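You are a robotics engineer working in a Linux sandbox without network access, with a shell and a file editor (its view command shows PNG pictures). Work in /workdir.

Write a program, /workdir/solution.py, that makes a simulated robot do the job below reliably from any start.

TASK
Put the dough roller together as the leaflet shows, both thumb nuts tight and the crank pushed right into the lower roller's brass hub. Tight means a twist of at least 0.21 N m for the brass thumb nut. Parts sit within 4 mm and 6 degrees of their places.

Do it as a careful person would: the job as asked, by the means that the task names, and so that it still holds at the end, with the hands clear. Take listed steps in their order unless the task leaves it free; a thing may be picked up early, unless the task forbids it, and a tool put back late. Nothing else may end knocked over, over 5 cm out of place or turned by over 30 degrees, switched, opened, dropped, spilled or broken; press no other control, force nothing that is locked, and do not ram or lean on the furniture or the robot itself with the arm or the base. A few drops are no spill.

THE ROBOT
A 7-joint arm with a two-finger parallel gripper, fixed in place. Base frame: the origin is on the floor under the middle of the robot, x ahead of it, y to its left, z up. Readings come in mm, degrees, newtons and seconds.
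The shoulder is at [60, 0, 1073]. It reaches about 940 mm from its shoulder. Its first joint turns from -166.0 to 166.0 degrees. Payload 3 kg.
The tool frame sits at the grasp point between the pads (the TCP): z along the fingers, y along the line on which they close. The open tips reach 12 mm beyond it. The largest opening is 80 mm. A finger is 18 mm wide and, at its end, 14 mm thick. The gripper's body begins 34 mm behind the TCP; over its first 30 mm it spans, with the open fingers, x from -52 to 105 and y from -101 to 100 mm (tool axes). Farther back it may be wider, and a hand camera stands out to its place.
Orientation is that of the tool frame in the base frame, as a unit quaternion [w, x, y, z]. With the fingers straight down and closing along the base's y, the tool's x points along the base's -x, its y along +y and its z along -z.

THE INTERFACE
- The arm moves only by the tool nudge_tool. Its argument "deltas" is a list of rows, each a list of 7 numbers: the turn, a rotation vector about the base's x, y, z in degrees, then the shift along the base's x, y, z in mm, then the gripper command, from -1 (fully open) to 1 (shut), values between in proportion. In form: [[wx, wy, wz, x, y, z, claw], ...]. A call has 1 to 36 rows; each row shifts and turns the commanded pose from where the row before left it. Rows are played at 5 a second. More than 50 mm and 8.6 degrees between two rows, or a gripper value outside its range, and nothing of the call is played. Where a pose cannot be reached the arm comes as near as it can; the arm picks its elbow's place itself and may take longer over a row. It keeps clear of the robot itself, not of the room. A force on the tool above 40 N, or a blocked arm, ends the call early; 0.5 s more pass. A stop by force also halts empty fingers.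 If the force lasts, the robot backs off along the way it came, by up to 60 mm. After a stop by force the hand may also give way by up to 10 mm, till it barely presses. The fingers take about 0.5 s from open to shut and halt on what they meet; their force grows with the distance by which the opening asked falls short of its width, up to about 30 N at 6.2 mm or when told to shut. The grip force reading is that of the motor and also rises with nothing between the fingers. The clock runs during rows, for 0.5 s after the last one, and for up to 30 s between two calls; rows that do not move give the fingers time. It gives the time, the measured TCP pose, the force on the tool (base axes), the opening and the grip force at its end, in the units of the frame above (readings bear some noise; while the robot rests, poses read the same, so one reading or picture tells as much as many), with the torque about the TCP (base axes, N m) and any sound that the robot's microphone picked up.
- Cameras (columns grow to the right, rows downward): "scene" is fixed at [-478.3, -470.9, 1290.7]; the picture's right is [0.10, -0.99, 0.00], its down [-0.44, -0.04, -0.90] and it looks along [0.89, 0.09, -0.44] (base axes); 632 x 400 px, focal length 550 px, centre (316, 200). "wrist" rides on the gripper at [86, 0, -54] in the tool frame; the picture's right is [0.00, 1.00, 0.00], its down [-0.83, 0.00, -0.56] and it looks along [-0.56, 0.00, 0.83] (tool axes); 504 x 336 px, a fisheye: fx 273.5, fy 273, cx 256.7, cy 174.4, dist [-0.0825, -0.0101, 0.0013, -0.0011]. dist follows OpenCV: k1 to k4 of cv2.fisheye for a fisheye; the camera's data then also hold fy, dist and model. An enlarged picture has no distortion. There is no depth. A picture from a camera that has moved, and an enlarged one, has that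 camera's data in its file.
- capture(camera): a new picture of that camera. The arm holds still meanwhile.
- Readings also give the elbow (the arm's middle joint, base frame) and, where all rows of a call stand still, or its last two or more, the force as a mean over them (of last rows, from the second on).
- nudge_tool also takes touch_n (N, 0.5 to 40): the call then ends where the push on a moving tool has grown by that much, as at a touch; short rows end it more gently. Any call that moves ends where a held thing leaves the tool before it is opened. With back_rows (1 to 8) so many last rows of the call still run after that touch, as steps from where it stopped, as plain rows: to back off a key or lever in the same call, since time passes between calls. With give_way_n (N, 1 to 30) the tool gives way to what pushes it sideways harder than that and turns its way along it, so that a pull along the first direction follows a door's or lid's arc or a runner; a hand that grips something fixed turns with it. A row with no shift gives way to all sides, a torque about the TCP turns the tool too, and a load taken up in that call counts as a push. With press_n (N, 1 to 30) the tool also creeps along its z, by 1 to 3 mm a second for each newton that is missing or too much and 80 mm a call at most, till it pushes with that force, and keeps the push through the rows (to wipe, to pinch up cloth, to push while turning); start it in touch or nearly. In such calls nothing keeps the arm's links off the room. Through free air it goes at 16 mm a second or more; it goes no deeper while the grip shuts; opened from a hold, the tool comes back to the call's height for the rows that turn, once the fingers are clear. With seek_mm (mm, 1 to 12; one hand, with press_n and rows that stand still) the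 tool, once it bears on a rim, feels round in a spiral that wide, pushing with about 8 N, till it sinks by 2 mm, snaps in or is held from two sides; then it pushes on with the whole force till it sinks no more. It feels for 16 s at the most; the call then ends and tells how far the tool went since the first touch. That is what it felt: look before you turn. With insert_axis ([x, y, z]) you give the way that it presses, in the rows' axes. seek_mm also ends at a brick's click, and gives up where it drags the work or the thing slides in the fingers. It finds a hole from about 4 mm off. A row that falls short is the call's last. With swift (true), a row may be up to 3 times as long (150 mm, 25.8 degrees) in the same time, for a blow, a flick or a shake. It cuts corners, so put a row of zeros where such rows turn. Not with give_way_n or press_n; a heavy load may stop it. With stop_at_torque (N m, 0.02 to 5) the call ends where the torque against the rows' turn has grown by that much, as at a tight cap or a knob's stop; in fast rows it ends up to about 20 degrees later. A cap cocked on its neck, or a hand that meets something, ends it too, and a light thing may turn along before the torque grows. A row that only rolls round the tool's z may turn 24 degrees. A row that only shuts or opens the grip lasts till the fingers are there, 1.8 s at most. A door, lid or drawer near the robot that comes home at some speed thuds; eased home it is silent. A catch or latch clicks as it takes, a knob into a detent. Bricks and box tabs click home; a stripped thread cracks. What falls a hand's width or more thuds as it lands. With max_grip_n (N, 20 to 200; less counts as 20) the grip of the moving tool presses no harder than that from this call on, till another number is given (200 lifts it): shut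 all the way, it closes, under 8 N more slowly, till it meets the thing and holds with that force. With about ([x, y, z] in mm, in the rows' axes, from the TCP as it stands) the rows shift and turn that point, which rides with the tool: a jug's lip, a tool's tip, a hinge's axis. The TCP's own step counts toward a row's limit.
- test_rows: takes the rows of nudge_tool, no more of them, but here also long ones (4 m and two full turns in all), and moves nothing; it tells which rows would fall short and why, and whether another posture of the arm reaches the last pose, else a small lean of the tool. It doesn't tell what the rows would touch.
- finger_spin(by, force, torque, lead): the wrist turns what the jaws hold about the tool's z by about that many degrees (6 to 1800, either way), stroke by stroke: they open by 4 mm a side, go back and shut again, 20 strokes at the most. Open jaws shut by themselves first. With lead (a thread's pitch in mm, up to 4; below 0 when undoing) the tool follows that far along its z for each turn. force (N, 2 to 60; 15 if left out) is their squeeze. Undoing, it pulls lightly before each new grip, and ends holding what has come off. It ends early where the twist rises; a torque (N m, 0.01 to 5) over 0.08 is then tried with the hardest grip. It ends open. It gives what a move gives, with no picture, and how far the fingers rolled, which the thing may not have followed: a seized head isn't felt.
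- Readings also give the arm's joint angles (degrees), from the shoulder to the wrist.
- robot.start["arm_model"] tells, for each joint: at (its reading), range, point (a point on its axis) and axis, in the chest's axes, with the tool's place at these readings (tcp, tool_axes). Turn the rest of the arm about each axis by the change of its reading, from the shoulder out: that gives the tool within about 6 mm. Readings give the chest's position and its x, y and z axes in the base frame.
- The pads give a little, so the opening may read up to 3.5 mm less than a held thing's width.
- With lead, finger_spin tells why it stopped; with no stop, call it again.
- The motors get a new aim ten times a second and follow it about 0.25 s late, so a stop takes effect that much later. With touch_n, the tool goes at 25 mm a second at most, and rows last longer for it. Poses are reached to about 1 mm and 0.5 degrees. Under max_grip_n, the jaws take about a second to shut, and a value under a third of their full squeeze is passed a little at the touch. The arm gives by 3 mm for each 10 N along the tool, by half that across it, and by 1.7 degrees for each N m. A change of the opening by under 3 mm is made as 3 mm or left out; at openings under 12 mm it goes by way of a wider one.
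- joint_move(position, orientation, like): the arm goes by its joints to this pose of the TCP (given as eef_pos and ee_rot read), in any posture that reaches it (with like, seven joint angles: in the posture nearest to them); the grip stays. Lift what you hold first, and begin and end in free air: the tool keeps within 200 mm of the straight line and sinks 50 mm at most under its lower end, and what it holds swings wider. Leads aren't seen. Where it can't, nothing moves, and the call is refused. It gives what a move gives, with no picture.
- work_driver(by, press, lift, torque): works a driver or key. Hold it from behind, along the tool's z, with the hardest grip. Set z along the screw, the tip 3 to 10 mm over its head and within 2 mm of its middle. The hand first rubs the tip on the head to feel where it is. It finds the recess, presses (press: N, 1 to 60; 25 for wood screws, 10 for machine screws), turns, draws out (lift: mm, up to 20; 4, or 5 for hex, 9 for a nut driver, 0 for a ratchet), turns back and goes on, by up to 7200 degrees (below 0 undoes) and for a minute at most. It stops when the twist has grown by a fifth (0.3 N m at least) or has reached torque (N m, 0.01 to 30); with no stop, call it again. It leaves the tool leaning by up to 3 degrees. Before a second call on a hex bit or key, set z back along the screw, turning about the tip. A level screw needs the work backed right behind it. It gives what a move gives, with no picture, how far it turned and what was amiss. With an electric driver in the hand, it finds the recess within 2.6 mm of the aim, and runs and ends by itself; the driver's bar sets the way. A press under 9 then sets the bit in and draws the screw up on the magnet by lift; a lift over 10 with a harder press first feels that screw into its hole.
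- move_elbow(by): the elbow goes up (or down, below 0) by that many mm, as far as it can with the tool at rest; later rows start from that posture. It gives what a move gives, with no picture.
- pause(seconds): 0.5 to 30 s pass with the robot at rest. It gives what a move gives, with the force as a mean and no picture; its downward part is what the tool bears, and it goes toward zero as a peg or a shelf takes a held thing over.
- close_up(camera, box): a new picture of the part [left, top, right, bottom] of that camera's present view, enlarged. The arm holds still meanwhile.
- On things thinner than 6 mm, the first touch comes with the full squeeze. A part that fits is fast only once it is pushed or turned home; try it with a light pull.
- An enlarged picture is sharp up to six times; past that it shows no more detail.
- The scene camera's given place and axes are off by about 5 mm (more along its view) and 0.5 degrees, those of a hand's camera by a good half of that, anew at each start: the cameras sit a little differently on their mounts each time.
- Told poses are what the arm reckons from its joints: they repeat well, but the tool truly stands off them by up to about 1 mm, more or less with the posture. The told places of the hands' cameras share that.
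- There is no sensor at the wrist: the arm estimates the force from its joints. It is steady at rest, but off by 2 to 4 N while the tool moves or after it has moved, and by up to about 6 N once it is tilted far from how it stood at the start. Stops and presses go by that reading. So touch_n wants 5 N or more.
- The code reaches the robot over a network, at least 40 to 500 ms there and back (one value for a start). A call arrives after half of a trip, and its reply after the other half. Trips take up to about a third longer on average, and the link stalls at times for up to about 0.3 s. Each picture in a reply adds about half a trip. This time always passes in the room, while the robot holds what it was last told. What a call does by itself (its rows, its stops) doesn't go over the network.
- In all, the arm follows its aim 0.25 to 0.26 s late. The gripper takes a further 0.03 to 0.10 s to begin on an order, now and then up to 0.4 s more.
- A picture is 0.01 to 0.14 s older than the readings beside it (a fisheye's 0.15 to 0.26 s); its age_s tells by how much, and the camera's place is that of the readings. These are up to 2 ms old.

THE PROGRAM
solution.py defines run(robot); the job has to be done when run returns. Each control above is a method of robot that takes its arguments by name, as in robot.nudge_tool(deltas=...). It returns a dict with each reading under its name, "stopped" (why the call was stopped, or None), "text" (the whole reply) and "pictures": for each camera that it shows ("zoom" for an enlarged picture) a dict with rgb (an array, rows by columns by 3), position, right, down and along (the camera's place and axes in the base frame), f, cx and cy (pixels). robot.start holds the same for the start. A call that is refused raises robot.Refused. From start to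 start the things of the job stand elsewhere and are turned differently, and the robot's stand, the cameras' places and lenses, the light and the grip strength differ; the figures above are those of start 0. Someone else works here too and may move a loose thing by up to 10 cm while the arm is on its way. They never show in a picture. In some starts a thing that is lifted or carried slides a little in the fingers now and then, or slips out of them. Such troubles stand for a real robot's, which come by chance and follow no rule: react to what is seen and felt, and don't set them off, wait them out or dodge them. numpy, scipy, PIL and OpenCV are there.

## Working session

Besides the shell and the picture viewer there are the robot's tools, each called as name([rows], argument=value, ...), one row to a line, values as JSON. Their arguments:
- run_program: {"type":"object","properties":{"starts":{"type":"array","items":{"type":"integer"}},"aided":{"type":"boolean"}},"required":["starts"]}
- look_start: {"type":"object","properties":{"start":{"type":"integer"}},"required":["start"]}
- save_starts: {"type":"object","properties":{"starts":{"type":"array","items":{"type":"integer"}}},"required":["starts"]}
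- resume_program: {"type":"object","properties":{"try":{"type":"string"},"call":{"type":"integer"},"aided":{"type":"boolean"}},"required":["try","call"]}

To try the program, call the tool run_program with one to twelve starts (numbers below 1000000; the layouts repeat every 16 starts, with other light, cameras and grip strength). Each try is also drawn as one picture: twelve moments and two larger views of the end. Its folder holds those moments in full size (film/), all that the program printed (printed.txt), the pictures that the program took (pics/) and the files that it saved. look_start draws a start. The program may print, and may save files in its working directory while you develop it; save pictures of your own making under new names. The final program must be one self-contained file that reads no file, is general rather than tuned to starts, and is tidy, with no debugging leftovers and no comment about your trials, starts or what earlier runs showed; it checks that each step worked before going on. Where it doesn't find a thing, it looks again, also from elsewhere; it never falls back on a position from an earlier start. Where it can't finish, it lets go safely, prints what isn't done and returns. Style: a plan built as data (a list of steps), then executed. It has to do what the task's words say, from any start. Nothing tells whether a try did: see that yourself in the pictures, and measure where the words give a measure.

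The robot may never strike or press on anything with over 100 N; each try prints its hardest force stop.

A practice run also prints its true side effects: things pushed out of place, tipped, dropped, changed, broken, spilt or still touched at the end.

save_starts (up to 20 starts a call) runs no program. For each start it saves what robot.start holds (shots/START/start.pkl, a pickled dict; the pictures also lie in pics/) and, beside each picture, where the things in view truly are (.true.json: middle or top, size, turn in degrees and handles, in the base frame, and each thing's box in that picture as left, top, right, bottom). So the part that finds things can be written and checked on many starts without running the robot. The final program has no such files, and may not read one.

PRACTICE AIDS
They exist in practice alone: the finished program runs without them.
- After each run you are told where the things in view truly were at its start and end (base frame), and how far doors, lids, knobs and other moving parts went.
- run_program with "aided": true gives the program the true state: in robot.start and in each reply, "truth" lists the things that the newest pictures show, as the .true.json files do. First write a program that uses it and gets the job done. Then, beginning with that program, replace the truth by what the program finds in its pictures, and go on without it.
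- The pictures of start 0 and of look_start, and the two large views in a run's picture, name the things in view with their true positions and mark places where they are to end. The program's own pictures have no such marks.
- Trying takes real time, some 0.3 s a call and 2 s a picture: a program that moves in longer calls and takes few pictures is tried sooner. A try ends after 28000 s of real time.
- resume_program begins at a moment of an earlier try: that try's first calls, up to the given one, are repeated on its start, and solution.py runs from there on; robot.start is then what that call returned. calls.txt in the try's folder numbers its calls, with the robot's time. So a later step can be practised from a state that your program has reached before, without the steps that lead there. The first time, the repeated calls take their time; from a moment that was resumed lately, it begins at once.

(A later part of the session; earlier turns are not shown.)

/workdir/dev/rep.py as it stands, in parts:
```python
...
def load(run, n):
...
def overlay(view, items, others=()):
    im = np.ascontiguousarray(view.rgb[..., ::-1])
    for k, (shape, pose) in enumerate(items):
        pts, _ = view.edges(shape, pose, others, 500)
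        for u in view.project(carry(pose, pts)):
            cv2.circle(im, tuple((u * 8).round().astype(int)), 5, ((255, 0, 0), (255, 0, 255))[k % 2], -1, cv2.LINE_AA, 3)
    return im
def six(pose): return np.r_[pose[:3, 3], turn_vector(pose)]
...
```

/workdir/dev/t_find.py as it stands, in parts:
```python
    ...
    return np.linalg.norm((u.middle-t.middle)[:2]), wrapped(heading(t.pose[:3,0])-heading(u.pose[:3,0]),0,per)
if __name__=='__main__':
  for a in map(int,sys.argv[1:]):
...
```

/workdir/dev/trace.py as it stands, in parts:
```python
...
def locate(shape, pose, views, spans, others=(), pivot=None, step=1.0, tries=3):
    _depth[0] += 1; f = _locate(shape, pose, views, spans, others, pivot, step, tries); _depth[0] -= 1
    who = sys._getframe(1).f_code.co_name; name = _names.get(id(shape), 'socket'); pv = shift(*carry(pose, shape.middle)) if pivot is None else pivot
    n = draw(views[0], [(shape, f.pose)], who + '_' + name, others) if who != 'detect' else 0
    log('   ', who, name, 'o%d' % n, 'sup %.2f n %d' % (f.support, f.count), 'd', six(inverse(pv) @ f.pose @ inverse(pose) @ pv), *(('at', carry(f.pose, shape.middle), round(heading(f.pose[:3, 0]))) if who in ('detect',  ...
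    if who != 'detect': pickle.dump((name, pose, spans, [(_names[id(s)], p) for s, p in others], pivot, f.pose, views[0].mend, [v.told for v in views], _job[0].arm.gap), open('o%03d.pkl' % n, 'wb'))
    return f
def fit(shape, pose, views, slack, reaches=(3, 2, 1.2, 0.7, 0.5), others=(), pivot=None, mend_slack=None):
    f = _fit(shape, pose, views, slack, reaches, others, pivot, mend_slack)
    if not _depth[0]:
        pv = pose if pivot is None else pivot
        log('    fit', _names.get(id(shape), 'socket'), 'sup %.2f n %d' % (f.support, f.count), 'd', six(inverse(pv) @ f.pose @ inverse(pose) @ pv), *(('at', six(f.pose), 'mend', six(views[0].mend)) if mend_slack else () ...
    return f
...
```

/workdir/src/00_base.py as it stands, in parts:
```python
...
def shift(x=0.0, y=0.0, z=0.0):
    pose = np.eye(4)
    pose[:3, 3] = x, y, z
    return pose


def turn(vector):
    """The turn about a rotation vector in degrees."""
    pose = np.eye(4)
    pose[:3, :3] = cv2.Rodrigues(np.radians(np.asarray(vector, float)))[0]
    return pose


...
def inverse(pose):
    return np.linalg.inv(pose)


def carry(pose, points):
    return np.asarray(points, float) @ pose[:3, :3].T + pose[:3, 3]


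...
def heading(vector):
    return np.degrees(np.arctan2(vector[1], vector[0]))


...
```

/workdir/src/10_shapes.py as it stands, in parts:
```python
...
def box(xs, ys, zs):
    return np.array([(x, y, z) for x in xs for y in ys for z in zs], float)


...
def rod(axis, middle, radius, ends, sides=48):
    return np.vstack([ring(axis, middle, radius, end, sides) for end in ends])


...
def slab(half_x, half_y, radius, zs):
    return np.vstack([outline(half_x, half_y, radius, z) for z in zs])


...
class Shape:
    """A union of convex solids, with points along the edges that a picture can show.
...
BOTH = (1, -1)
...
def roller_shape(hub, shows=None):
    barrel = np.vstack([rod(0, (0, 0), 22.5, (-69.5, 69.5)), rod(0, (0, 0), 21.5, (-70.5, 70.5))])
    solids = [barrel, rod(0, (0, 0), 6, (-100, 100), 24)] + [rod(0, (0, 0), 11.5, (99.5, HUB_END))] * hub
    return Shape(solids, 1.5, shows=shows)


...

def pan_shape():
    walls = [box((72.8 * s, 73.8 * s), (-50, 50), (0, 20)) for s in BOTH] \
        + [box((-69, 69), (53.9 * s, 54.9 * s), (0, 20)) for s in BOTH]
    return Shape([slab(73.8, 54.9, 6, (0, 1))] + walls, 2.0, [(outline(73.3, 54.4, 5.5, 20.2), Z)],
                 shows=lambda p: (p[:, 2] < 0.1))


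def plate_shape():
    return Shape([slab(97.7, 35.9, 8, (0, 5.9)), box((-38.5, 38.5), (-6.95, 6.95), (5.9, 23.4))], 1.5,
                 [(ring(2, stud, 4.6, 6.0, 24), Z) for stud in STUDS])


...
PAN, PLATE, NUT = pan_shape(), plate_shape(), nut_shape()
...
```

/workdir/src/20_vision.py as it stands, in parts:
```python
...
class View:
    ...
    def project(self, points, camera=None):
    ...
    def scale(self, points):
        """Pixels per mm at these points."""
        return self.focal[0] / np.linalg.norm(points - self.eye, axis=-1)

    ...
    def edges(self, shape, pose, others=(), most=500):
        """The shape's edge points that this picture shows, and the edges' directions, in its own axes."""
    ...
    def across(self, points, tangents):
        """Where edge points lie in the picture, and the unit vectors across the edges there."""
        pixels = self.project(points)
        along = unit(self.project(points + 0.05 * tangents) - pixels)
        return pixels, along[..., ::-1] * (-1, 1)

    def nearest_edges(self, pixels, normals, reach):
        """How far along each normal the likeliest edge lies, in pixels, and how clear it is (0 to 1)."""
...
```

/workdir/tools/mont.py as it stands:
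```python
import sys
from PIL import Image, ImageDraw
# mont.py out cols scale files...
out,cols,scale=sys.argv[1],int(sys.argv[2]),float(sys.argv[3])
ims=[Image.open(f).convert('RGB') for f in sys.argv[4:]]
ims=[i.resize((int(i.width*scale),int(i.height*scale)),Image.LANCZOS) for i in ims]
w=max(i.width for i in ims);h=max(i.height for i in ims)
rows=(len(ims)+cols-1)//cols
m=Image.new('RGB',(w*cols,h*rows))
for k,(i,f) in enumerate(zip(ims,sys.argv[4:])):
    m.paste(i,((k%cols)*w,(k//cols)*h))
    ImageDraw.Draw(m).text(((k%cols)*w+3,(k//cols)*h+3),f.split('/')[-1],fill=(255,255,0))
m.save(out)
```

```bash
cd /workdir; python tools/mont.py /tmp/m.jpg 3 1 runs/021_start19/o002*.jpg runs/021_start19/o003*.jpg runs/021_start19/o013*.jpg runs/021_start17/o003*.jpg runs/021_start34/o005*.jpg runs/021_start19/o006*.jpg; ls runs/021_start19/film; cat runs/021_start19/printed.txt | head -30
```

```text
00_0s.png
01_27s.png
02_66s.png
03_118s.png
04_152s.png
05_193s.png
06_274s.png
07_344s.png
08_434s.png
09_548s.png
10_688s.png
11_855s.png
drive roller: the drive roller slipped out of the fingers
first upper bearing block: the bearing block is not where it was
second upper bearing block: the bearing block slipped out of the fingers
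second upper bearing block: the bearing block slipped out of the fingers
plain roller: the plain roller is not where it was
plain roller: the plain roller is not where it was
plain roller: the plain roller is not where it was
plain roller: the plain roller is not where it was
plain roller: the plain roller is not where it was
plain roller: the plain roller is not where it was
plain roller: the plain roller is not where it was
Not done: plain roller; first pressure pad; second pressure pad; bridge plate; first thumb nut; second thumb nut; crank into the brass hub
```

View /tmp/m.jpg

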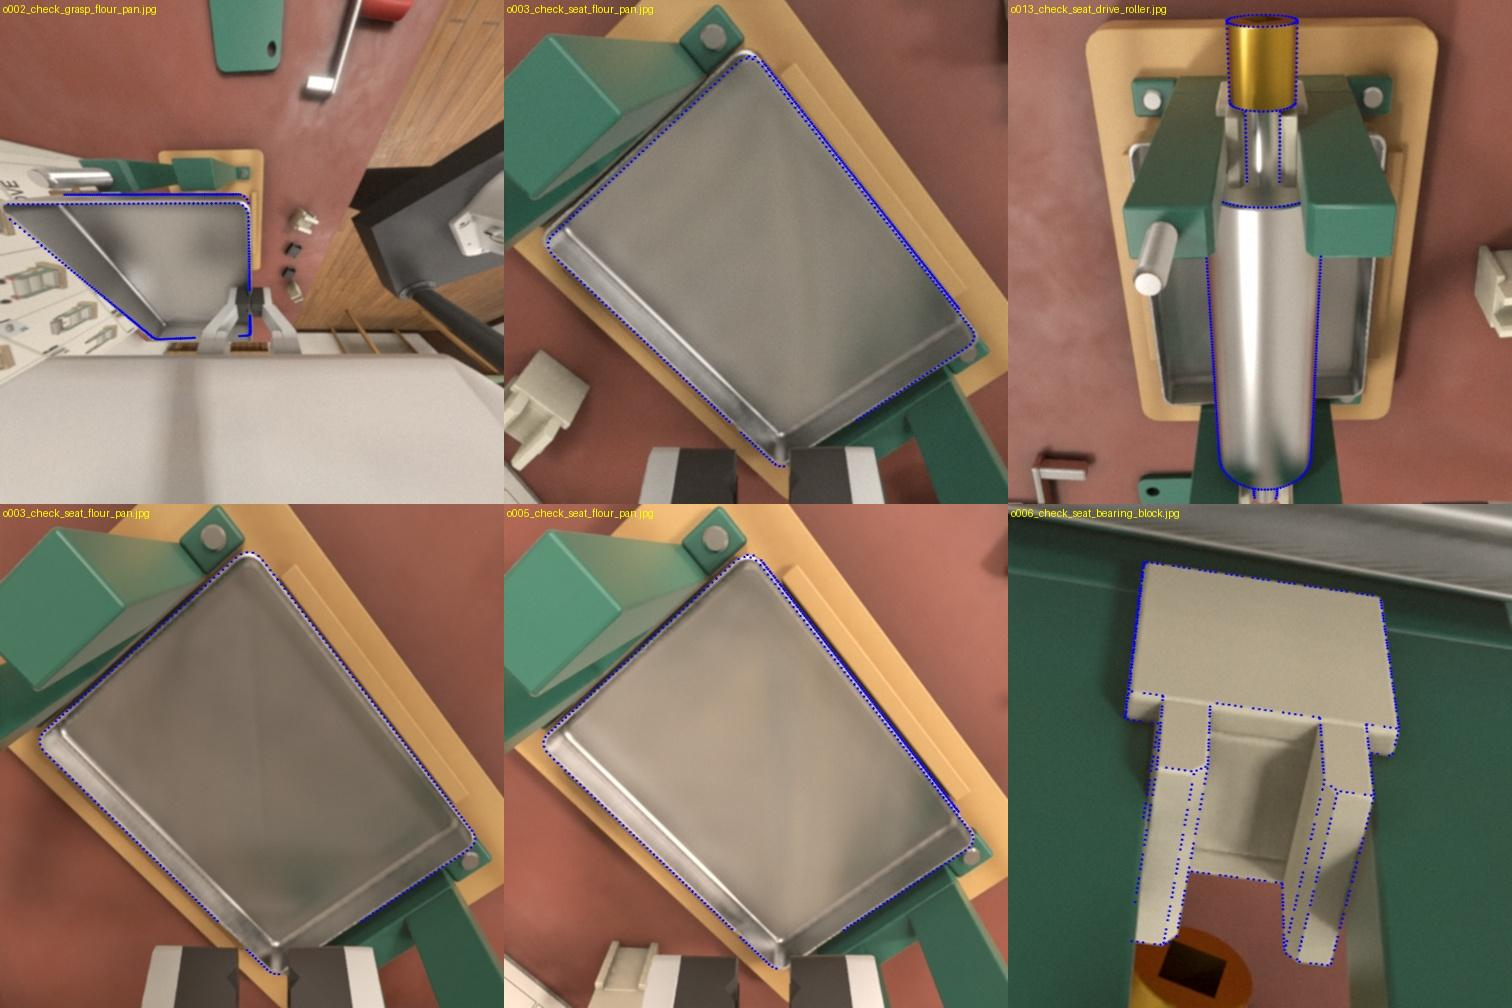

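View /workdir/runs/021_start19/film.png

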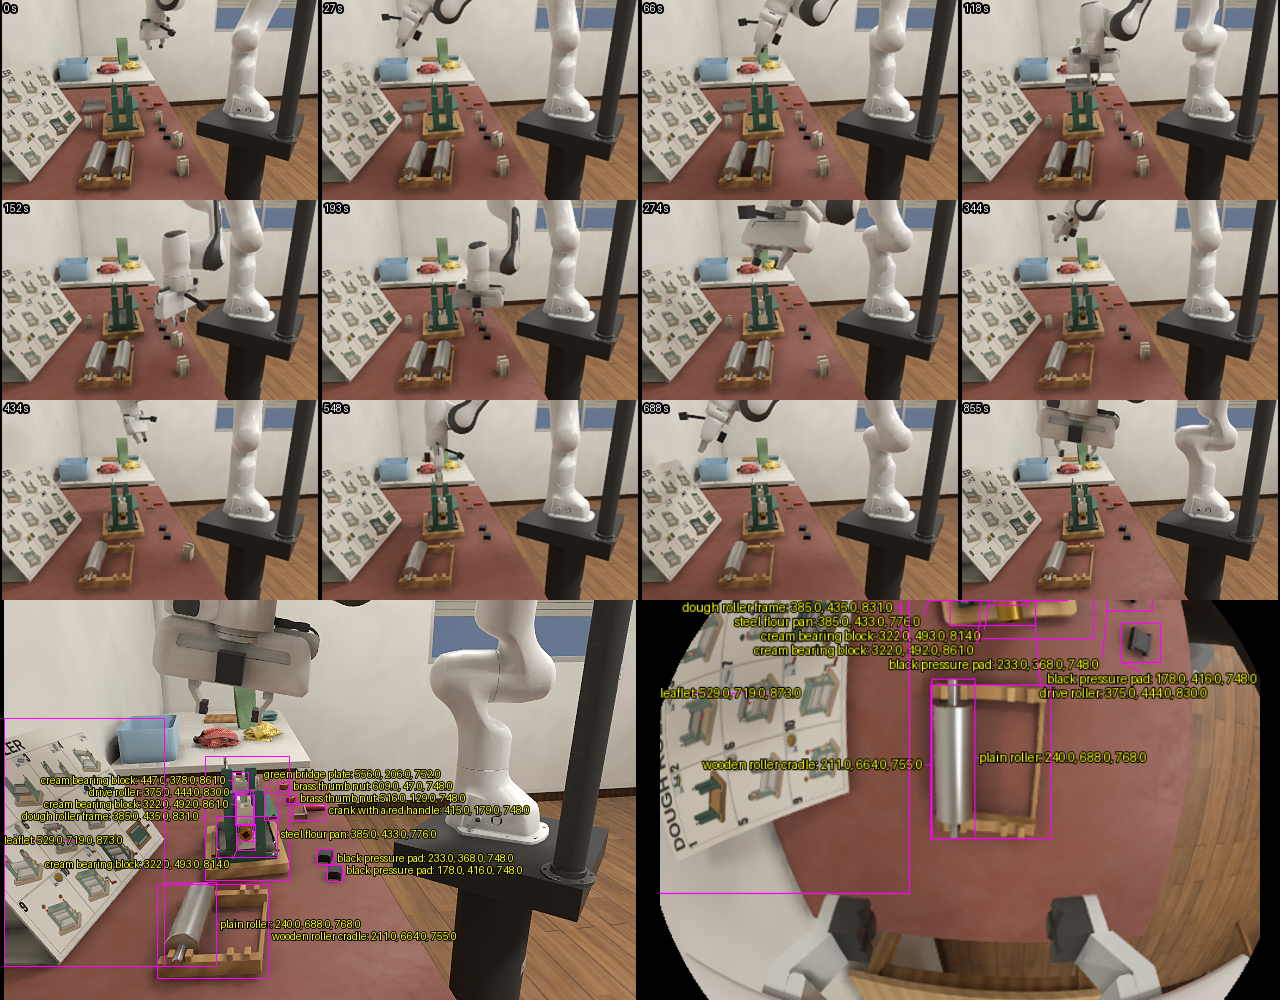

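```bash
cd /workdir/dev; python - <<'E'
from rep import *
ims=[]
for run,n,bx in (('021_start19',2,(130,170,310,350)),('021_start17',2,(130,170,310,350)),('021_start34',4,(130,170,310,350)),('021_start19',3,(190,20,370,200)),('021_start17',3,(190,20,370,200)),('021_start34',1,None)):
    r=load(run,n); v=r['views'][0]
    im=overlay(v,[(PAN,r['found'])]) if 0 else cv2.imread(v.file)
    if bx: im=im[bx[1]:bx[3],bx[0]:bx[2]]
    ims.append(cv2.resize(im,(540,540),interpolation=cv2.INTER_CUBIC))
cv2.imwrite('/tmp/a.png',np.vstack([np.hstack(ims[:3]),np.hstack(ims[3:])]))
E
ls ../runs | tr '\n' ' '
```

```text
002_start2 003_start2 004_start2 005_start1 006_start1 007_start1 008_start0 008_start1 008_start2 008_start3 008_start4 008_start5 008_start6 008_start7 009_start10 009_start11 009_start12 009_start13 009_start14 009_start15 009_start8 009_start9 010_start1 011_start1 012_start1 013_start1 014_start1 015_start1 016_start1 017_start1 018_start1 019_start1 020_start18 020_start22 020_start23 020_start26 020_start29 020_start30 021_start17 021_start19 021_start34 
```

View /tmp/a.png

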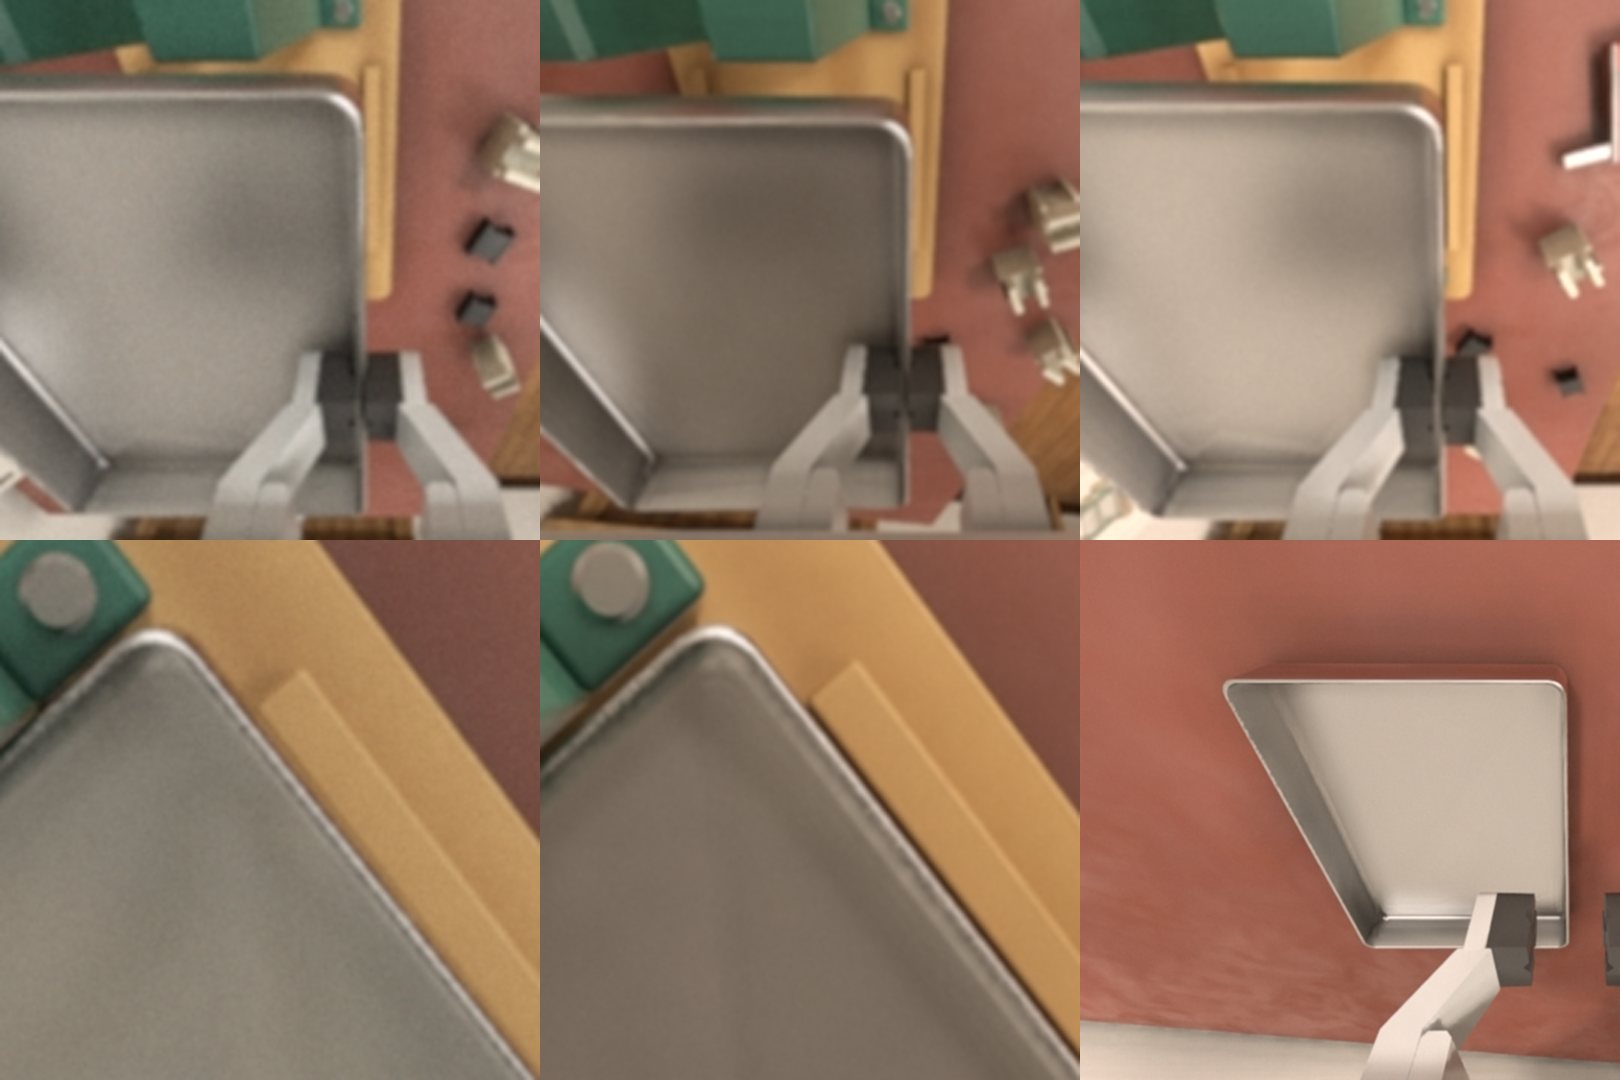

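```bash
cd /workdir/dev; cat > t_pan.py <<'E'
from rep import *
def ps(hx, hy, r, z, foot=0, bx=73.8, by=54.9):
    walls = [box(((hx - .3) * s, (hx + .3) * s), (-50, 50), (0, z)) for s in BOTH] + [box((-69, 69), ((hy - .3) * s, (hy + .3) * s), (0, z)) for s in BOTH]
    rims = [rod(1, (hx * s, z), r, (-50, 50), 12) for s in BOTH] + [rod(0, (hy * s, z), r, (-69, 69), 12) for s in BOTH]
    return Shape([slab(bx, by, 6, (0, 1))] + walls + rims, 2.0, shows=lambda p: ((p[:, 2] < 0.1) & bool(foot)) | ((p[:, 2] > z - r - .1) & ((abs(p[:, 0]) < 68.9) | (abs(p[:, 1]) < 49.9))))
if __name__ == '__main__':
  R = [load(run, n) for run, n in (('021_start17', 1), ('021_start17', 3), ('021_start19', 1), ('021_start34', 1), ('021_start34', 2), ('021_start34', 3), ('021_start34', 5))]
  for r in R:
    r['found'] = shift(*r['found'][:2, 3], r['pose'][2, 3]) @ turn(heading(r['found'][:3, 0]) * Z)
  def score(p):
    sh = ps(*p); tot = []
    for r in R:
        g = fit(sh, r['found'], r['views'], (2, 2, .5, .1, .1, 1), (1.6, 1.2, .7, .5, .4), r['others'])
        v = r['views'][0]; pts, tg = v.edges(sh, g.pose, r['others']); px, nr = v.across(carry(g.pose, pts), tg @ g.pose[:3, :3].T); sc = v.scale(carry(g.pose, pts))
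        d, c = v.nearest_edges(px, nr, max(2, .6 * np.median(sc)))
        tot.append(np.mean(c * np.exp(-(d / sc / .3) ** 2)))
    return np.mean(tot)
  p = [73, 54, 1.0, 19, 0]; best = score(p); print(best)
  for _ in range(2):
    for k, vals in ((2, (.6, .8, 1, 1.2, 1.4)), (0, (72, 72.5, 73, 73.5, 74)), (1, (53, 53.5, 54, 54.5)), (3, (18, 19, 20, 21)), (4, (0, 1))):
        ss = []
        for v in vals:
            q = list(p); q[k] = v; ss.append(score(q))
        print(k, vals, np.round(ss, 3).tolist()); p[k] = vals[int(np.argmax(ss))]
  print(p); sh = ps(*p); ims = []
  for r in R[:6]:
    g = fit(sh, r['found'], r['views'], (2, 2, .5, .1, .1, 1), (1.6, 1.2, .7, .5, .4), r['others']); print(g.support, six(inverse(r['found']) @ g.pose)); ims.append(overlay(r['views'][0], [(sh, g.pose)], r['others']))
  cv2.imwrite('/tmp/a.png', np.vstack([np.hstack(ims[:3]), np.hstack(ims[3:])]))
E
time python t_pan.py
```

```text
0.4435658643556512
2 (0.6, 0.8, 1, 1.2, 1.4) [0.454, 0.489, 0.444, 0.417, 0.423]
0 (72, 72.5, 73, 73.5, 74) [0.446, 0.46, 0.489, 0.513, 0.503]
1 (53, 53.5, 54, 54.5) [0.414, 0.466, 0.513, 0.505]
3 (18, 19, 20, 21) [0.454, 0.513, 0.514, 0.532]
4 (0, 1) [0.532, 0.505]
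2 (0.6, 0.8, 1, 1.2, 1.4) [0.51, 0.532, 0.462, 0.448, 0.44]
0 (72, 72.5, 73, 73.5, 74) [0.515, 0.525, 0.506, 0.532, 0.534]
1 (53, 53.5, 54, 54.5) [0.483, 0.46, 0.534, 0.504]
3 (18, 19, 20, 21) [0.473, 0.503, 0.494, 0.534]
4 (0, 1) [0.534, 0.448]
[74, 54, 0.8, 21, 0]
0.6627572 [ 0.4 -0.4  0.6 -0.   0.  -0. ]
0.7752645 [-0.   0.1  0.6  0.  -0.  -0.1]
0.8719589 [ 1.   0.5  0.1 -0.   0.  -0.1]
0.8098068 [-0.1  0.7 -0.2  0.  -0.   0.1]
0.79810965 [-0.   1.  -0.5  0.   0.   0.3]
0.61556804 [ 1.1 -0.  -0.   0.  -0.   0.1]
real	0m10.655s
user	0m10.956s
sys	0m0.080s
```

View /tmp/a.png

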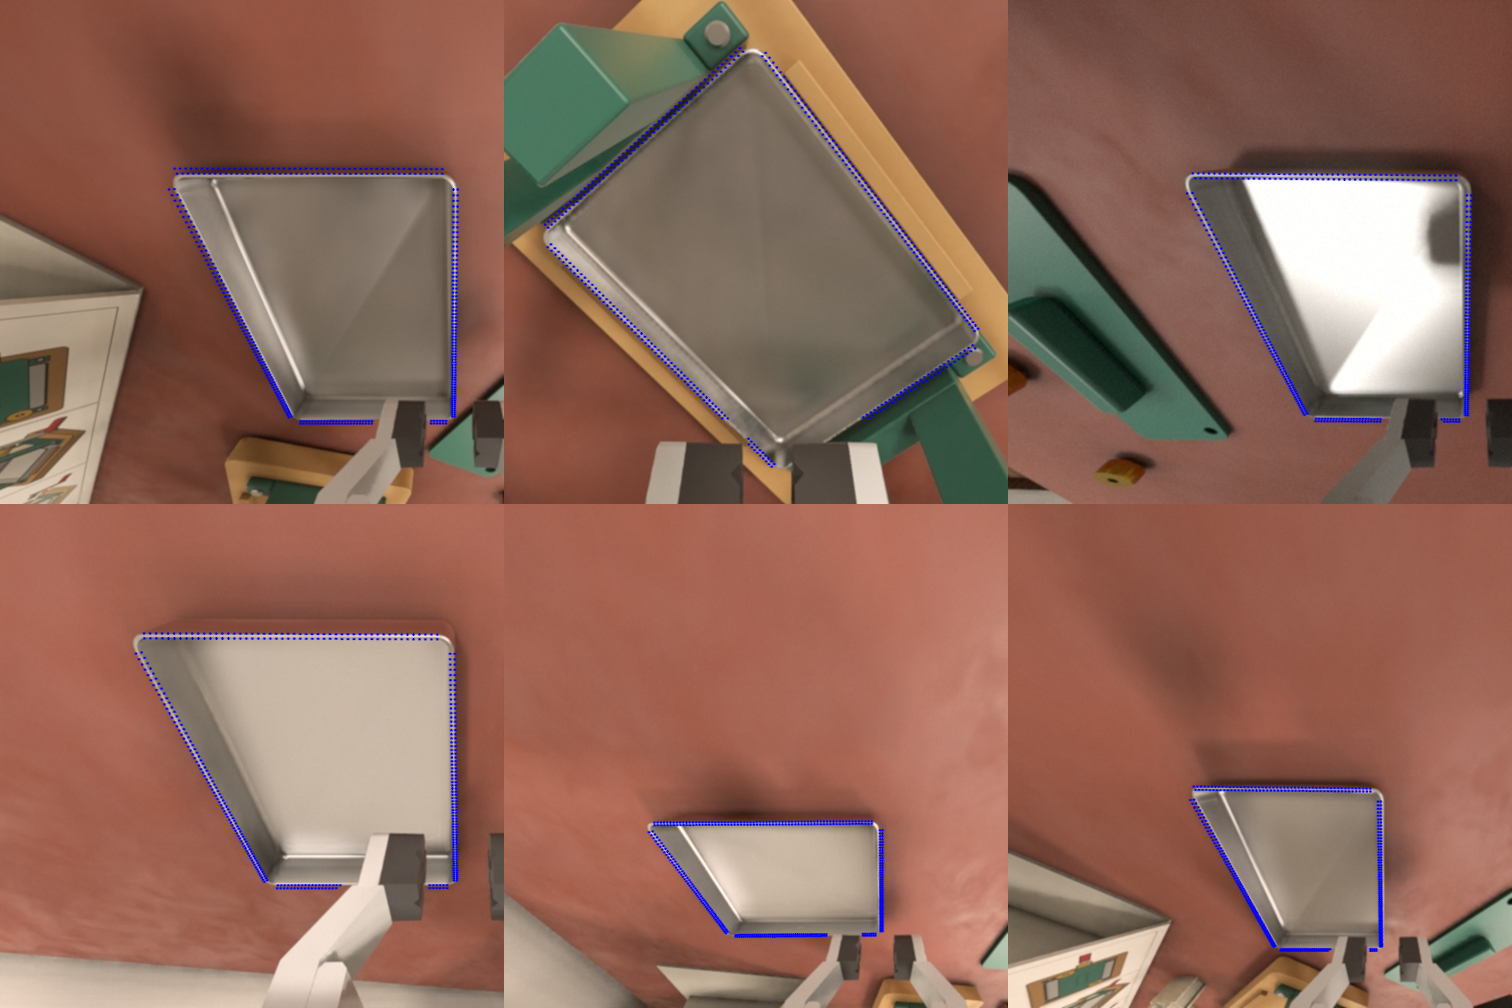

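```bash
cd /workdir/dev; python - <<'E'
from rep import *
ims=[]
for run,n in (('021_start19',2),('021_start34',4)):
    r=load(run,n); v=r['views'][0]
    for P in (r['pose'],r['found']):
        im=cv2.resize(cv2.imread(v.file),None,fx=3,fy=3,interpolation=cv2.INTER_CUBIC)
        pts,_=v.edges(PAN,P,r['others'])
        for u in v.project(carry(P,pts)): cv2.circle(im,tuple(((u+.33)*3*8).round().astype(int)),8,(255,0,0),-1,cv2.LINE_AA,3)
        ims.append(im[540:1060,:820])
cv2.imwrite('/tmp/a.png',np.vstack([np.hstack(ims[:2]),np.hstack(ims[2:])]))
E
```

```text
(no output)
```

View /tmp/a.png

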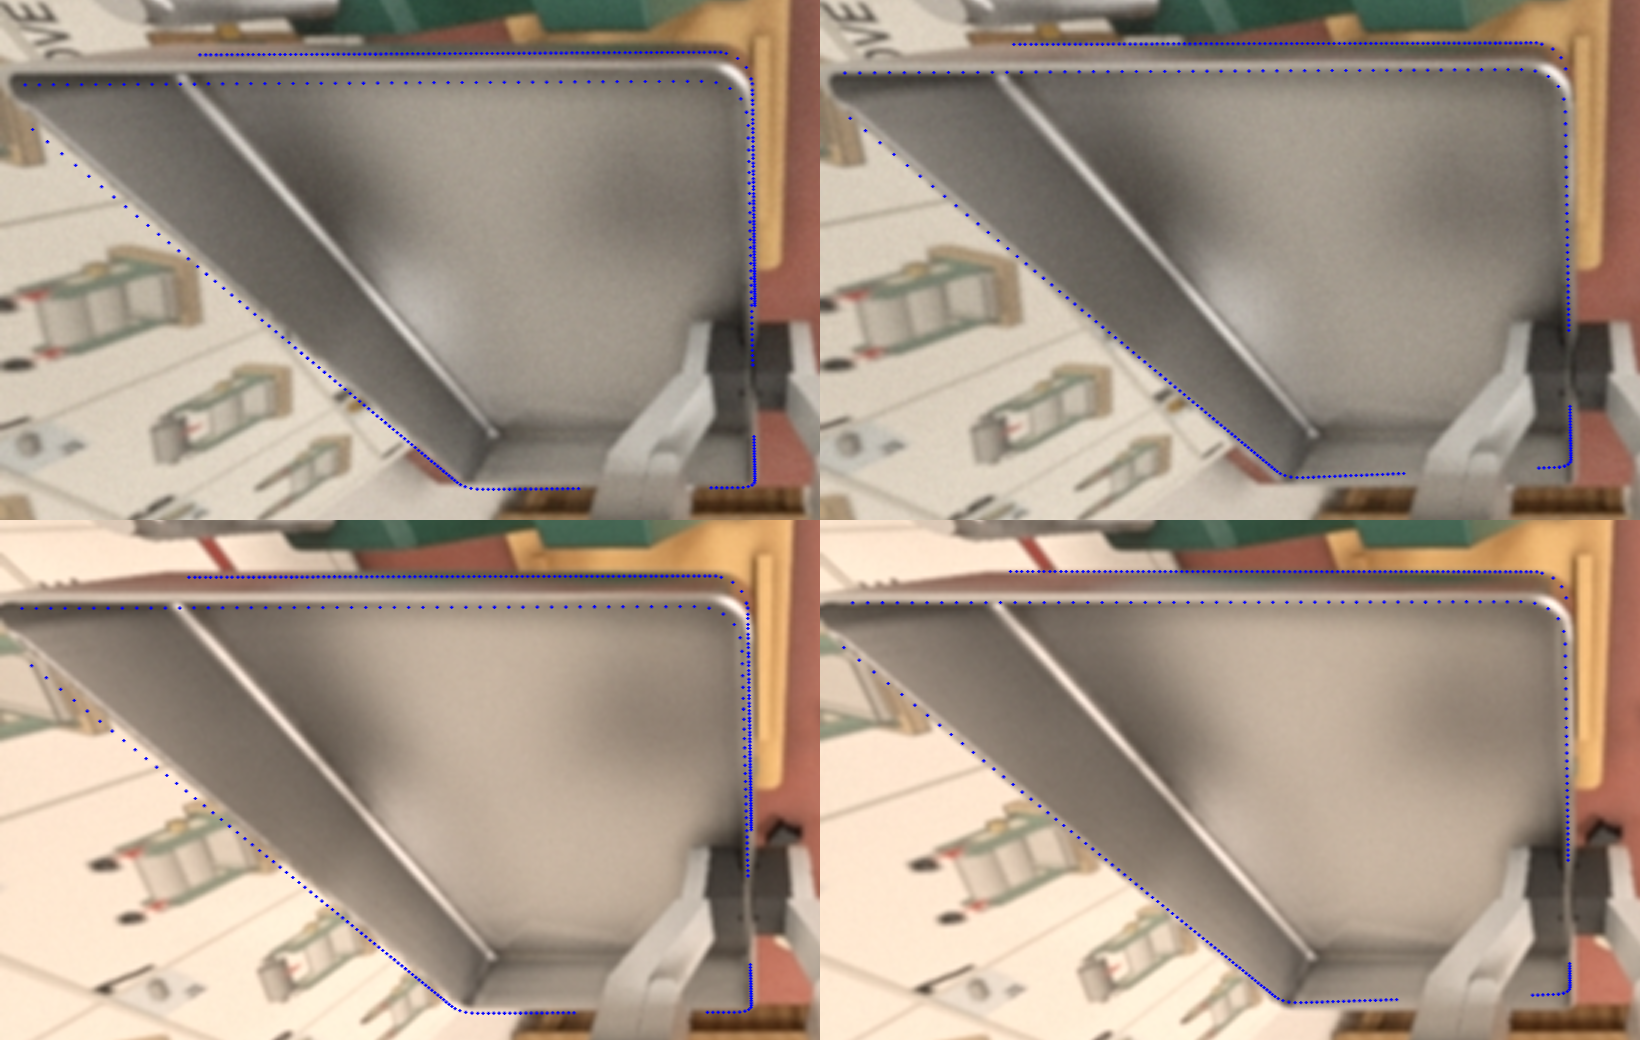

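```bash
cd /workdir/dev; cat > t_pan.py <<'E'
from rep import *
def ps(hx, hy, r, top, foot=1, inset=0):
    walls = [np.vstack([rod(1, ((hx - r) * s, top - r), r, (-50, 50), 12), box(((hx - inset) * s, (hx - 2 * r - inset) * s), (-50, 50), (0,))]) for s in BOTH] \
        + [np.vstack([rod(0, ((hy - r) * s, top - r), r, (-69, 69), 12), box((-69, 69), ((hy - inset) * s, (hy - 2 * r - inset) * s), (0,))]) for s in BOTH]
    return Shape([slab(hx - inset, hy - inset, 6, (0, 1))] + walls, 2.0, shows=lambda p: ((p[:, 2] < 0.1) & bool(foot)) | ((p[:, 2] > top - 2 * r) & ((abs(p[:, 0]) < 68.9) | (abs(p[:, 1]) < 49.9))))
if __name__ == '__main__':
  R = [load(run, n) for run, n in (('021_start17', 1), ('021_start17', 3), ('021_start19', 1), ('021_start34', 1), ('021_start34', 2), ('021_start34', 3), ('021_start34', 5))]
  H = [load(run, n) for run, n in (('021_start17', 2), ('021_start19', 2), ('021_start34', 4))]
  for r in R:
    r['found'] = shift(*r['found'][:2, 3], r['pose'][2, 3]) @ turn(heading(r['found'][:3, 0]) * Z)
  def score(p):
    sh = ps(*p); tot = []
    for r in R + H:
        g = fit(sh, r['found'], r['views'], (2, 2, .3, .1, .1, 1), (2.5, 1.6, 1.2, .7, .5, .4), r['others']) if r['pivot'] is None or r['spans'][2] == 8 else \
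            fit(sh, r['pose'], r['views'], (2, .5, .5, 2, 2, .5), (4, 2.5, 1.6, 1.2, .7, .5, .4), r['others'], r['pivot'])
        v = r['views'][0]; pts, tg = v.edges(sh, g.pose, r['others']); px, nr = v.across(carry(g.pose, pts), tg @ g.pose[:3, :3].T); sc = v.scale(carry(g.pose, pts))
        d, c = v.nearest_edges(px, nr, max(2, .6 * np.median(sc)))
        tot.append(np.mean(c * np.exp(-(d / sc / .35) ** 2)))
    return np.mean(tot)
  p = [74, 55, 1.2, 20, 1, 0]; best = score(p); print(best)
  for _ in range(2):
    for k, vals in ((2, (.6, .8, 1, 1.2, 1.4)), (0, (73, 73.5, 74, 74.5)), (1, (54, 54.5, 55, 55.5)), (3, (19, 19.5, 20, 20.5, 21)), (5, (0, .5, 1))):
        ss = []
        for v in vals:
            q = list(p); q[k] = v; ss.append(score(q))
        print(k, vals, np.round(ss, 3).tolist()); p[k] = vals[int(np.argmax(ss))]
  print(p); sh = ps(*p)
  for r in R + H + [load('021_start19', 3)]:
    g = locate(sh, r['pose'], r['views'], r['spans'], r['others'], r['pivot']); pv = r['pose'] if r['pivot'] is None else r['pivot']
    print(r['spans'], round(g.support, 2), six(inverse(pv) @ g.pose @ inverse(r['pose']) @ pv), g.pose[:3, 3])
E
time python t_pan.py
```

```text
0.5766280712787324
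2 (0.6, 0.8, 1, 1.2, 1.4) [0.628, 0.575, 0.581, 0.577, 0.55]
0 (73, 73.5, 74, 74.5) [0.601, 0.595, 0.628, 0.616]
1 (54, 54.5, 55, 55.5) [0.559, 0.61, 0.628, 0.561]
3 (19, 19.5, 20, 20.5, 21) [0.58, 0.616, 0.628, 0.621, 0.608]
5 (0, 0.5, 1) [0.628, 0.558, 0.582]
2 (0.6, 0.8, 1, 1.2, 1.4) [0.628, 0.575, 0.581, 0.577, 0.55]
0 (73, 73.5, 74, 74.5) [0.601, 0.595, 0.628, 0.616]
1 (54, 54.5, 55, 55.5) [0.559, 0.61, 0.628, 0.561]
3 (19, 19.5, 20, 20.5, 21) [0.58, 0.616, 0.628, 0.621, 0.608]
5 (0, 0.5, 1) [0.628, 0.558, 0.582]
[74, 55, 0.6, 20, 1, 0]
(9, 9, 0.6, 0.2, 0.2, 7) 0.95 [-3.5  2.9 -0.1  0.  -0.   0.2] [629.1 248.4 740.8]
(2, 2, 8, 3, 3, 3) 0.99 [-0.8  0.7  0.3 -0.6 -0.2  0. ] [403.4 380.9 763.1]
(9, 9, 0.6, 0.2, 0.2, 7) 0.85 [-1.5 -1.4 -0.4 -0.   0.  -0.3] [655.  354.5 740.1]
(9, 9, 0.6, 0.2, 0.2, 7) 0.88 [ 2.3 -2.2  0.2 -0.   0.  -0.4] [732.7 489.1 739.9]
(9, 9, 0.6, 0.2, 0.2, 7) 0.84 [-1.1 -1.6  0.3 -0.  -0.  -0. ] [733.3 487.  740.3]
(9, 9, 0.6, 0.2, 0.2, 7) 0.85 [ 1.8  0.4  0.5  0.  -0.  -0.5] [656.7 445.2 740.2]
(2, 2, 8, 3, 3, 3) 0.98 [ 0.8 -0.3  0.7  0.7  0.1 -0. ] [413.3 541.1 762.4]
(8, 2, 5, 8, 8, 2) 0.84 [-1.7  1.5  1.   0.1 -0.2 -0.1] [400.8 381.4 903.9]
(8, 2, 5, 8, 8, 2) 0.86 [ 1.4  0.1  0.6 -0.2 -0.9  0.2] [385.8 433.1 903.5]
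(8, 2, 5, 8, 8, 2) 0.85 [ 0.6  0.8  0.4 -0.5 -0.4 -0. ] [412.8 541.  903.3]
(2, 2, 8, 3, 3, 3) 0.91 [-1.2 -0.8 -0.6  1.3  0.4  0.4] [383.2 435.5 762.1]
real	0m35.237s
user	0m35.491s
sys	0m0.140s
```

```bash
cd /workdir; python - <<'E'
p='src/10_shapes.py'; s=open(p).read()
a=s.index('def pan_shape'); b=s.index('def plate_shape')
s=s[:a]+'''def pan_shape():
    walls = []
    for s in BOTH:
        walls += [np.vstack([rod(1, (73.4 * s, 19.4), 0.6, (-50, 50), 12), box((72.8 * s, 74 * s), (-50, 50), (0,))]),
                  np.vstack([rod(0, (54.4 * s, 19.4), 0.6, (-69, 69), 12), box((-69, 69), (53.8 * s, 55 * s), (0,))])]
    return Shape([slab(74, 55, 6, (0, 1))] + walls, 2.0,
                 shows=lambda p: (p[:, 2] < 0.1) | (p[:, 2] > 18.8) & ((abs(p[:, 0]) < 68.9) | (abs(p[:, 1]) < 49.9)))


'''+s[b:]
open(p,'w').write(s)
E
cd dev; cat > t_rol.py <<'E'
from rep import *
variants = {'all': None, 'ends': lambda p: abs(p[:, 0]) > 66, 'top': lambda p: (abs(p[:, 0]) > 66) & (p[:, 2] > -5), 'top2': lambda p: (abs(p[:, 0]) > 69.9) & (p[:, 2] > -5),'top3': lambda p: (abs(p[:, 0]) > 69.9) & (p[:, 2] > -12)}
shapes = {(k, h): roller_shape(h, f) for k, f in variants.items() for h in (0, 1)}
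for run in ('021_start17', '021_start19', '021_start34'):
    for f in sorted(glob.glob('/workdir/runs/%s/o*sight*roller.jpg' % run)):
        n = int(os.path.basename(f)[1:4]); r = load(run, n)
        out = []
        for k in variants:
            sh = shapes[k, int(r['name'] == 'drive roller')]
            g = locate(sh, r['pose'], r['views'], r['spans'], r['others'], r['pivot'])
            out.append('%s %.2f %s %.1f' % (k, g.support, carry(g.pose, sh.middle)[:2], heading(g.pose[:3,0])%180))
        print(run[-2:], os.path.basename(f)[:16], ' | '.join(out))
E
python t_rol.py
```

```text
17 o010_sight_drive all 0.81 [227.8 580.5] 123.5 | ends 0.73 [227.9 580.5] 123.5 | top 0.74 [227.8 580.6] 123.5 | top2 0.74 [227.8 580.6] 123.5 | top3 0.75 [227.8 580.5] 123.5
17 o020_sight_plain all 0.51 [282.4 632.1] 123.4 | ends 0.68 [282.3 632. ] 123.4 | top 0.64 [282.3 632. ] 123.4 | top2 0.60 [282.6 632.4] 124.0 | top3 0.63 [282.4 632.3] 124.1
17 o021_sight_plain all 0.67 [283.9 632.9] 123.4 | ends 0.70 [282.7 632.1] 123.4 | top 0.67 [282.6 632.1] 123.4 | top2 0.56 [282.4 633.2] 123.7 | top3 0.55 [282.6 632.1] 123.5
17 o022_sight_plain all 0.52 [282.6 631.9] 123.4 | ends 0.67 [282.6 631.9] 123.4 | top 0.63 [282.6 631.9] 123.4 | top2 0.60 [282.7 632. ] 123.4 | top3 0.61 [282.6 631.9] 123.4
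17 o023_sight_plain all 0.50 [282.5 631.8] 123.4 | ends 0.69 [282.5 631.8] 123.4 | top 0.67 [282.5 631.8] 123.4 | top2 0.64 [283.1 632.3] 123.8 | top3 0.66 [283.1 632.3] 123.8
17 o024_sight_plain all 0.48 [281.5 631.1] 123.4 | ends 0.75 [282.5 631.8] 123.4 | top 0.70 [282.5 631.8] 123.4 | top2 0.70 [282.5 631.8] 123.4 | top3 0.70 [282.5 631.8] 123.4
17 o025_sight_plain all 0.64 [283.9 632.7] 123.4 | ends 0.73 [282.7 631.9] 123.4 | top 0.68 [282.7 632. ] 123.4 | top2 0.58 [282.1 632.9] 123.4 | top3 0.73 [288.2 628.2] 123.3
17 o026_sight_plain all 0.50 [282.5 632. ] 123.4 | ends 0.71 [282.4 631.9] 123.4 | top 0.69 [282.4 632. ] 123.4 | top2 0.62 [282.5 632. ] 123.3 | top3 0.63 [282.6 632. ] 123.3
17 o027_sight_plain all 0.48 [281.3 630.9] 123.4 | ends 0.71 [282.5 631.7] 123.4 | top 0.68 [282.4 631.7] 123.4 | top2 0.61 [282.4 631.7] 123.2 | top3 0.62 [283.1 632.2] 123.7
17 o028_sight_plain all 0.49 [282.2 631.9] 123.4 | ends 0.69 [282.1 631.8] 123.4 | top 0.66 [282.1 631.9] 123.4 | top2 0.65 [282.7 632.4] 123.8 | top3 0.68 [282.7 632.3] 123.8
19 o010_sight_drive all 0.79 [191.  631.7] 128.9 | ends 0.69 [191.  631.7] 128.9 | top 0.66 [191.  631.7] 128.9 | top2 0.75 [191.1 631.6] 128.9 | top3 0.79 [191.1 631.6] 128.9
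19 o011_sight_drive all 0.76 [189.5 630.8] 128.9 | ends 0.64 [189.5 630.7] 128.9 | top 0.62 [189.5 630.8] 128.8 | top2 0.75 [189.5 630.8] 128.8 | top3 0.76 [189.6 630.8] 128.7
19 o023_sight_plain all 0.49 [239.9 687.5] 129.1 | ends 0.60 [240.6 688. ] 129.0 | top 0.58 [240.5 688. ] 129.0 | top2 0.52 [240.8 688.3] 128.7 | top3 0.54 [240.9 688.3] 128.7
19 o024_sight_plain all 0.50 [240.9 688.5] 128.5 | ends 0.65 [240.3 688. ] 129.0 | top 0.63 [240.3 688.1] 129.0 | top2 0.56 [240.8 688.6] 129.5 | top3 0.62 [243.9 683.2] 128.9
19 o025_sight_plain all 0.48 [239.4 687.1] 129.0 | ends 0.62 [240.9 688.4] 128.5 | top 0.60 [240.3 687.9] 129.0 | top2 0.55 [240.3 687.9] 129.0 | top3 0.54 [240.3 687.9] 129.0
19 o026_sight_plain all 0.50 [241.9 689.5] 129.5 | ends 0.63 [240.2 688.2] 129.0 | top 0.60 [240.2 688.2] 129.0 | top2 0.56 [240.2 688.2] 129.0 | top3 0.56 [240.4 688.3] 128.8
19 o027_sight_plain all 0.47 [239.5 687.4] 128.8 | ends 0.66 [240.4 688.1] 129.0 | top 0.63 [240.4 688.1] 129.0 | top2 0.57 [240.4 688.1] 129.0 | top3 0.58 [240.4 688.1] 129.0
19 o028_sight_plain all 0.50 [239.1 687.5] 129.1 | ends 0.63 [240.7 688.7] 128.4 | top 0.60 [240.7 688.8] 128.4 | top2 0.58 [240.1 688.6] 129.7 | top3 0.68 [244.7 684.2] 129.2
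19 o029_sight_plain all 0.47 [239.2 687.2] 129.0 | ends 0.62 [240.1 687.9] 129.0 | top 0.60 [240.1 688. ] 129.0 | top2 0.54 [240.1 687.9] 129.0 | top3 0.52 [240.6 688.6] 129.4
34 o012_sight_drive all 0.82 [193.7 774.1] 125.4 | ends 0.71 [193.7 774.1] 125.5 | top 0.71 [193.6 774.2] 125.5 | top2 0.85 [193.9 774.3] 125.3 | top3 0.85 [193.8 774.3] 125.3
34 o017_sight_drive all 0.66 [662.4 434.7] 120.2 | ends 0.58 [662.1 434.5] 120.5 | top 0.58 [662.1 434.5] 120.5 | top2 0.59 [662.1 434.4] 120.4 | top3 0.59 [662.1 434.4] 120.4
```

```bash
cd /workdir; for r in 015 016 017; do echo == $r; cut -c1-230 runs/${r}_start1/printed.txt | grep -v "^   {" | head -60; done; echo; cut -c1-200 runs/019_start1/printed.txt | head -50
```

```text
== 015
== 016
== 017
```

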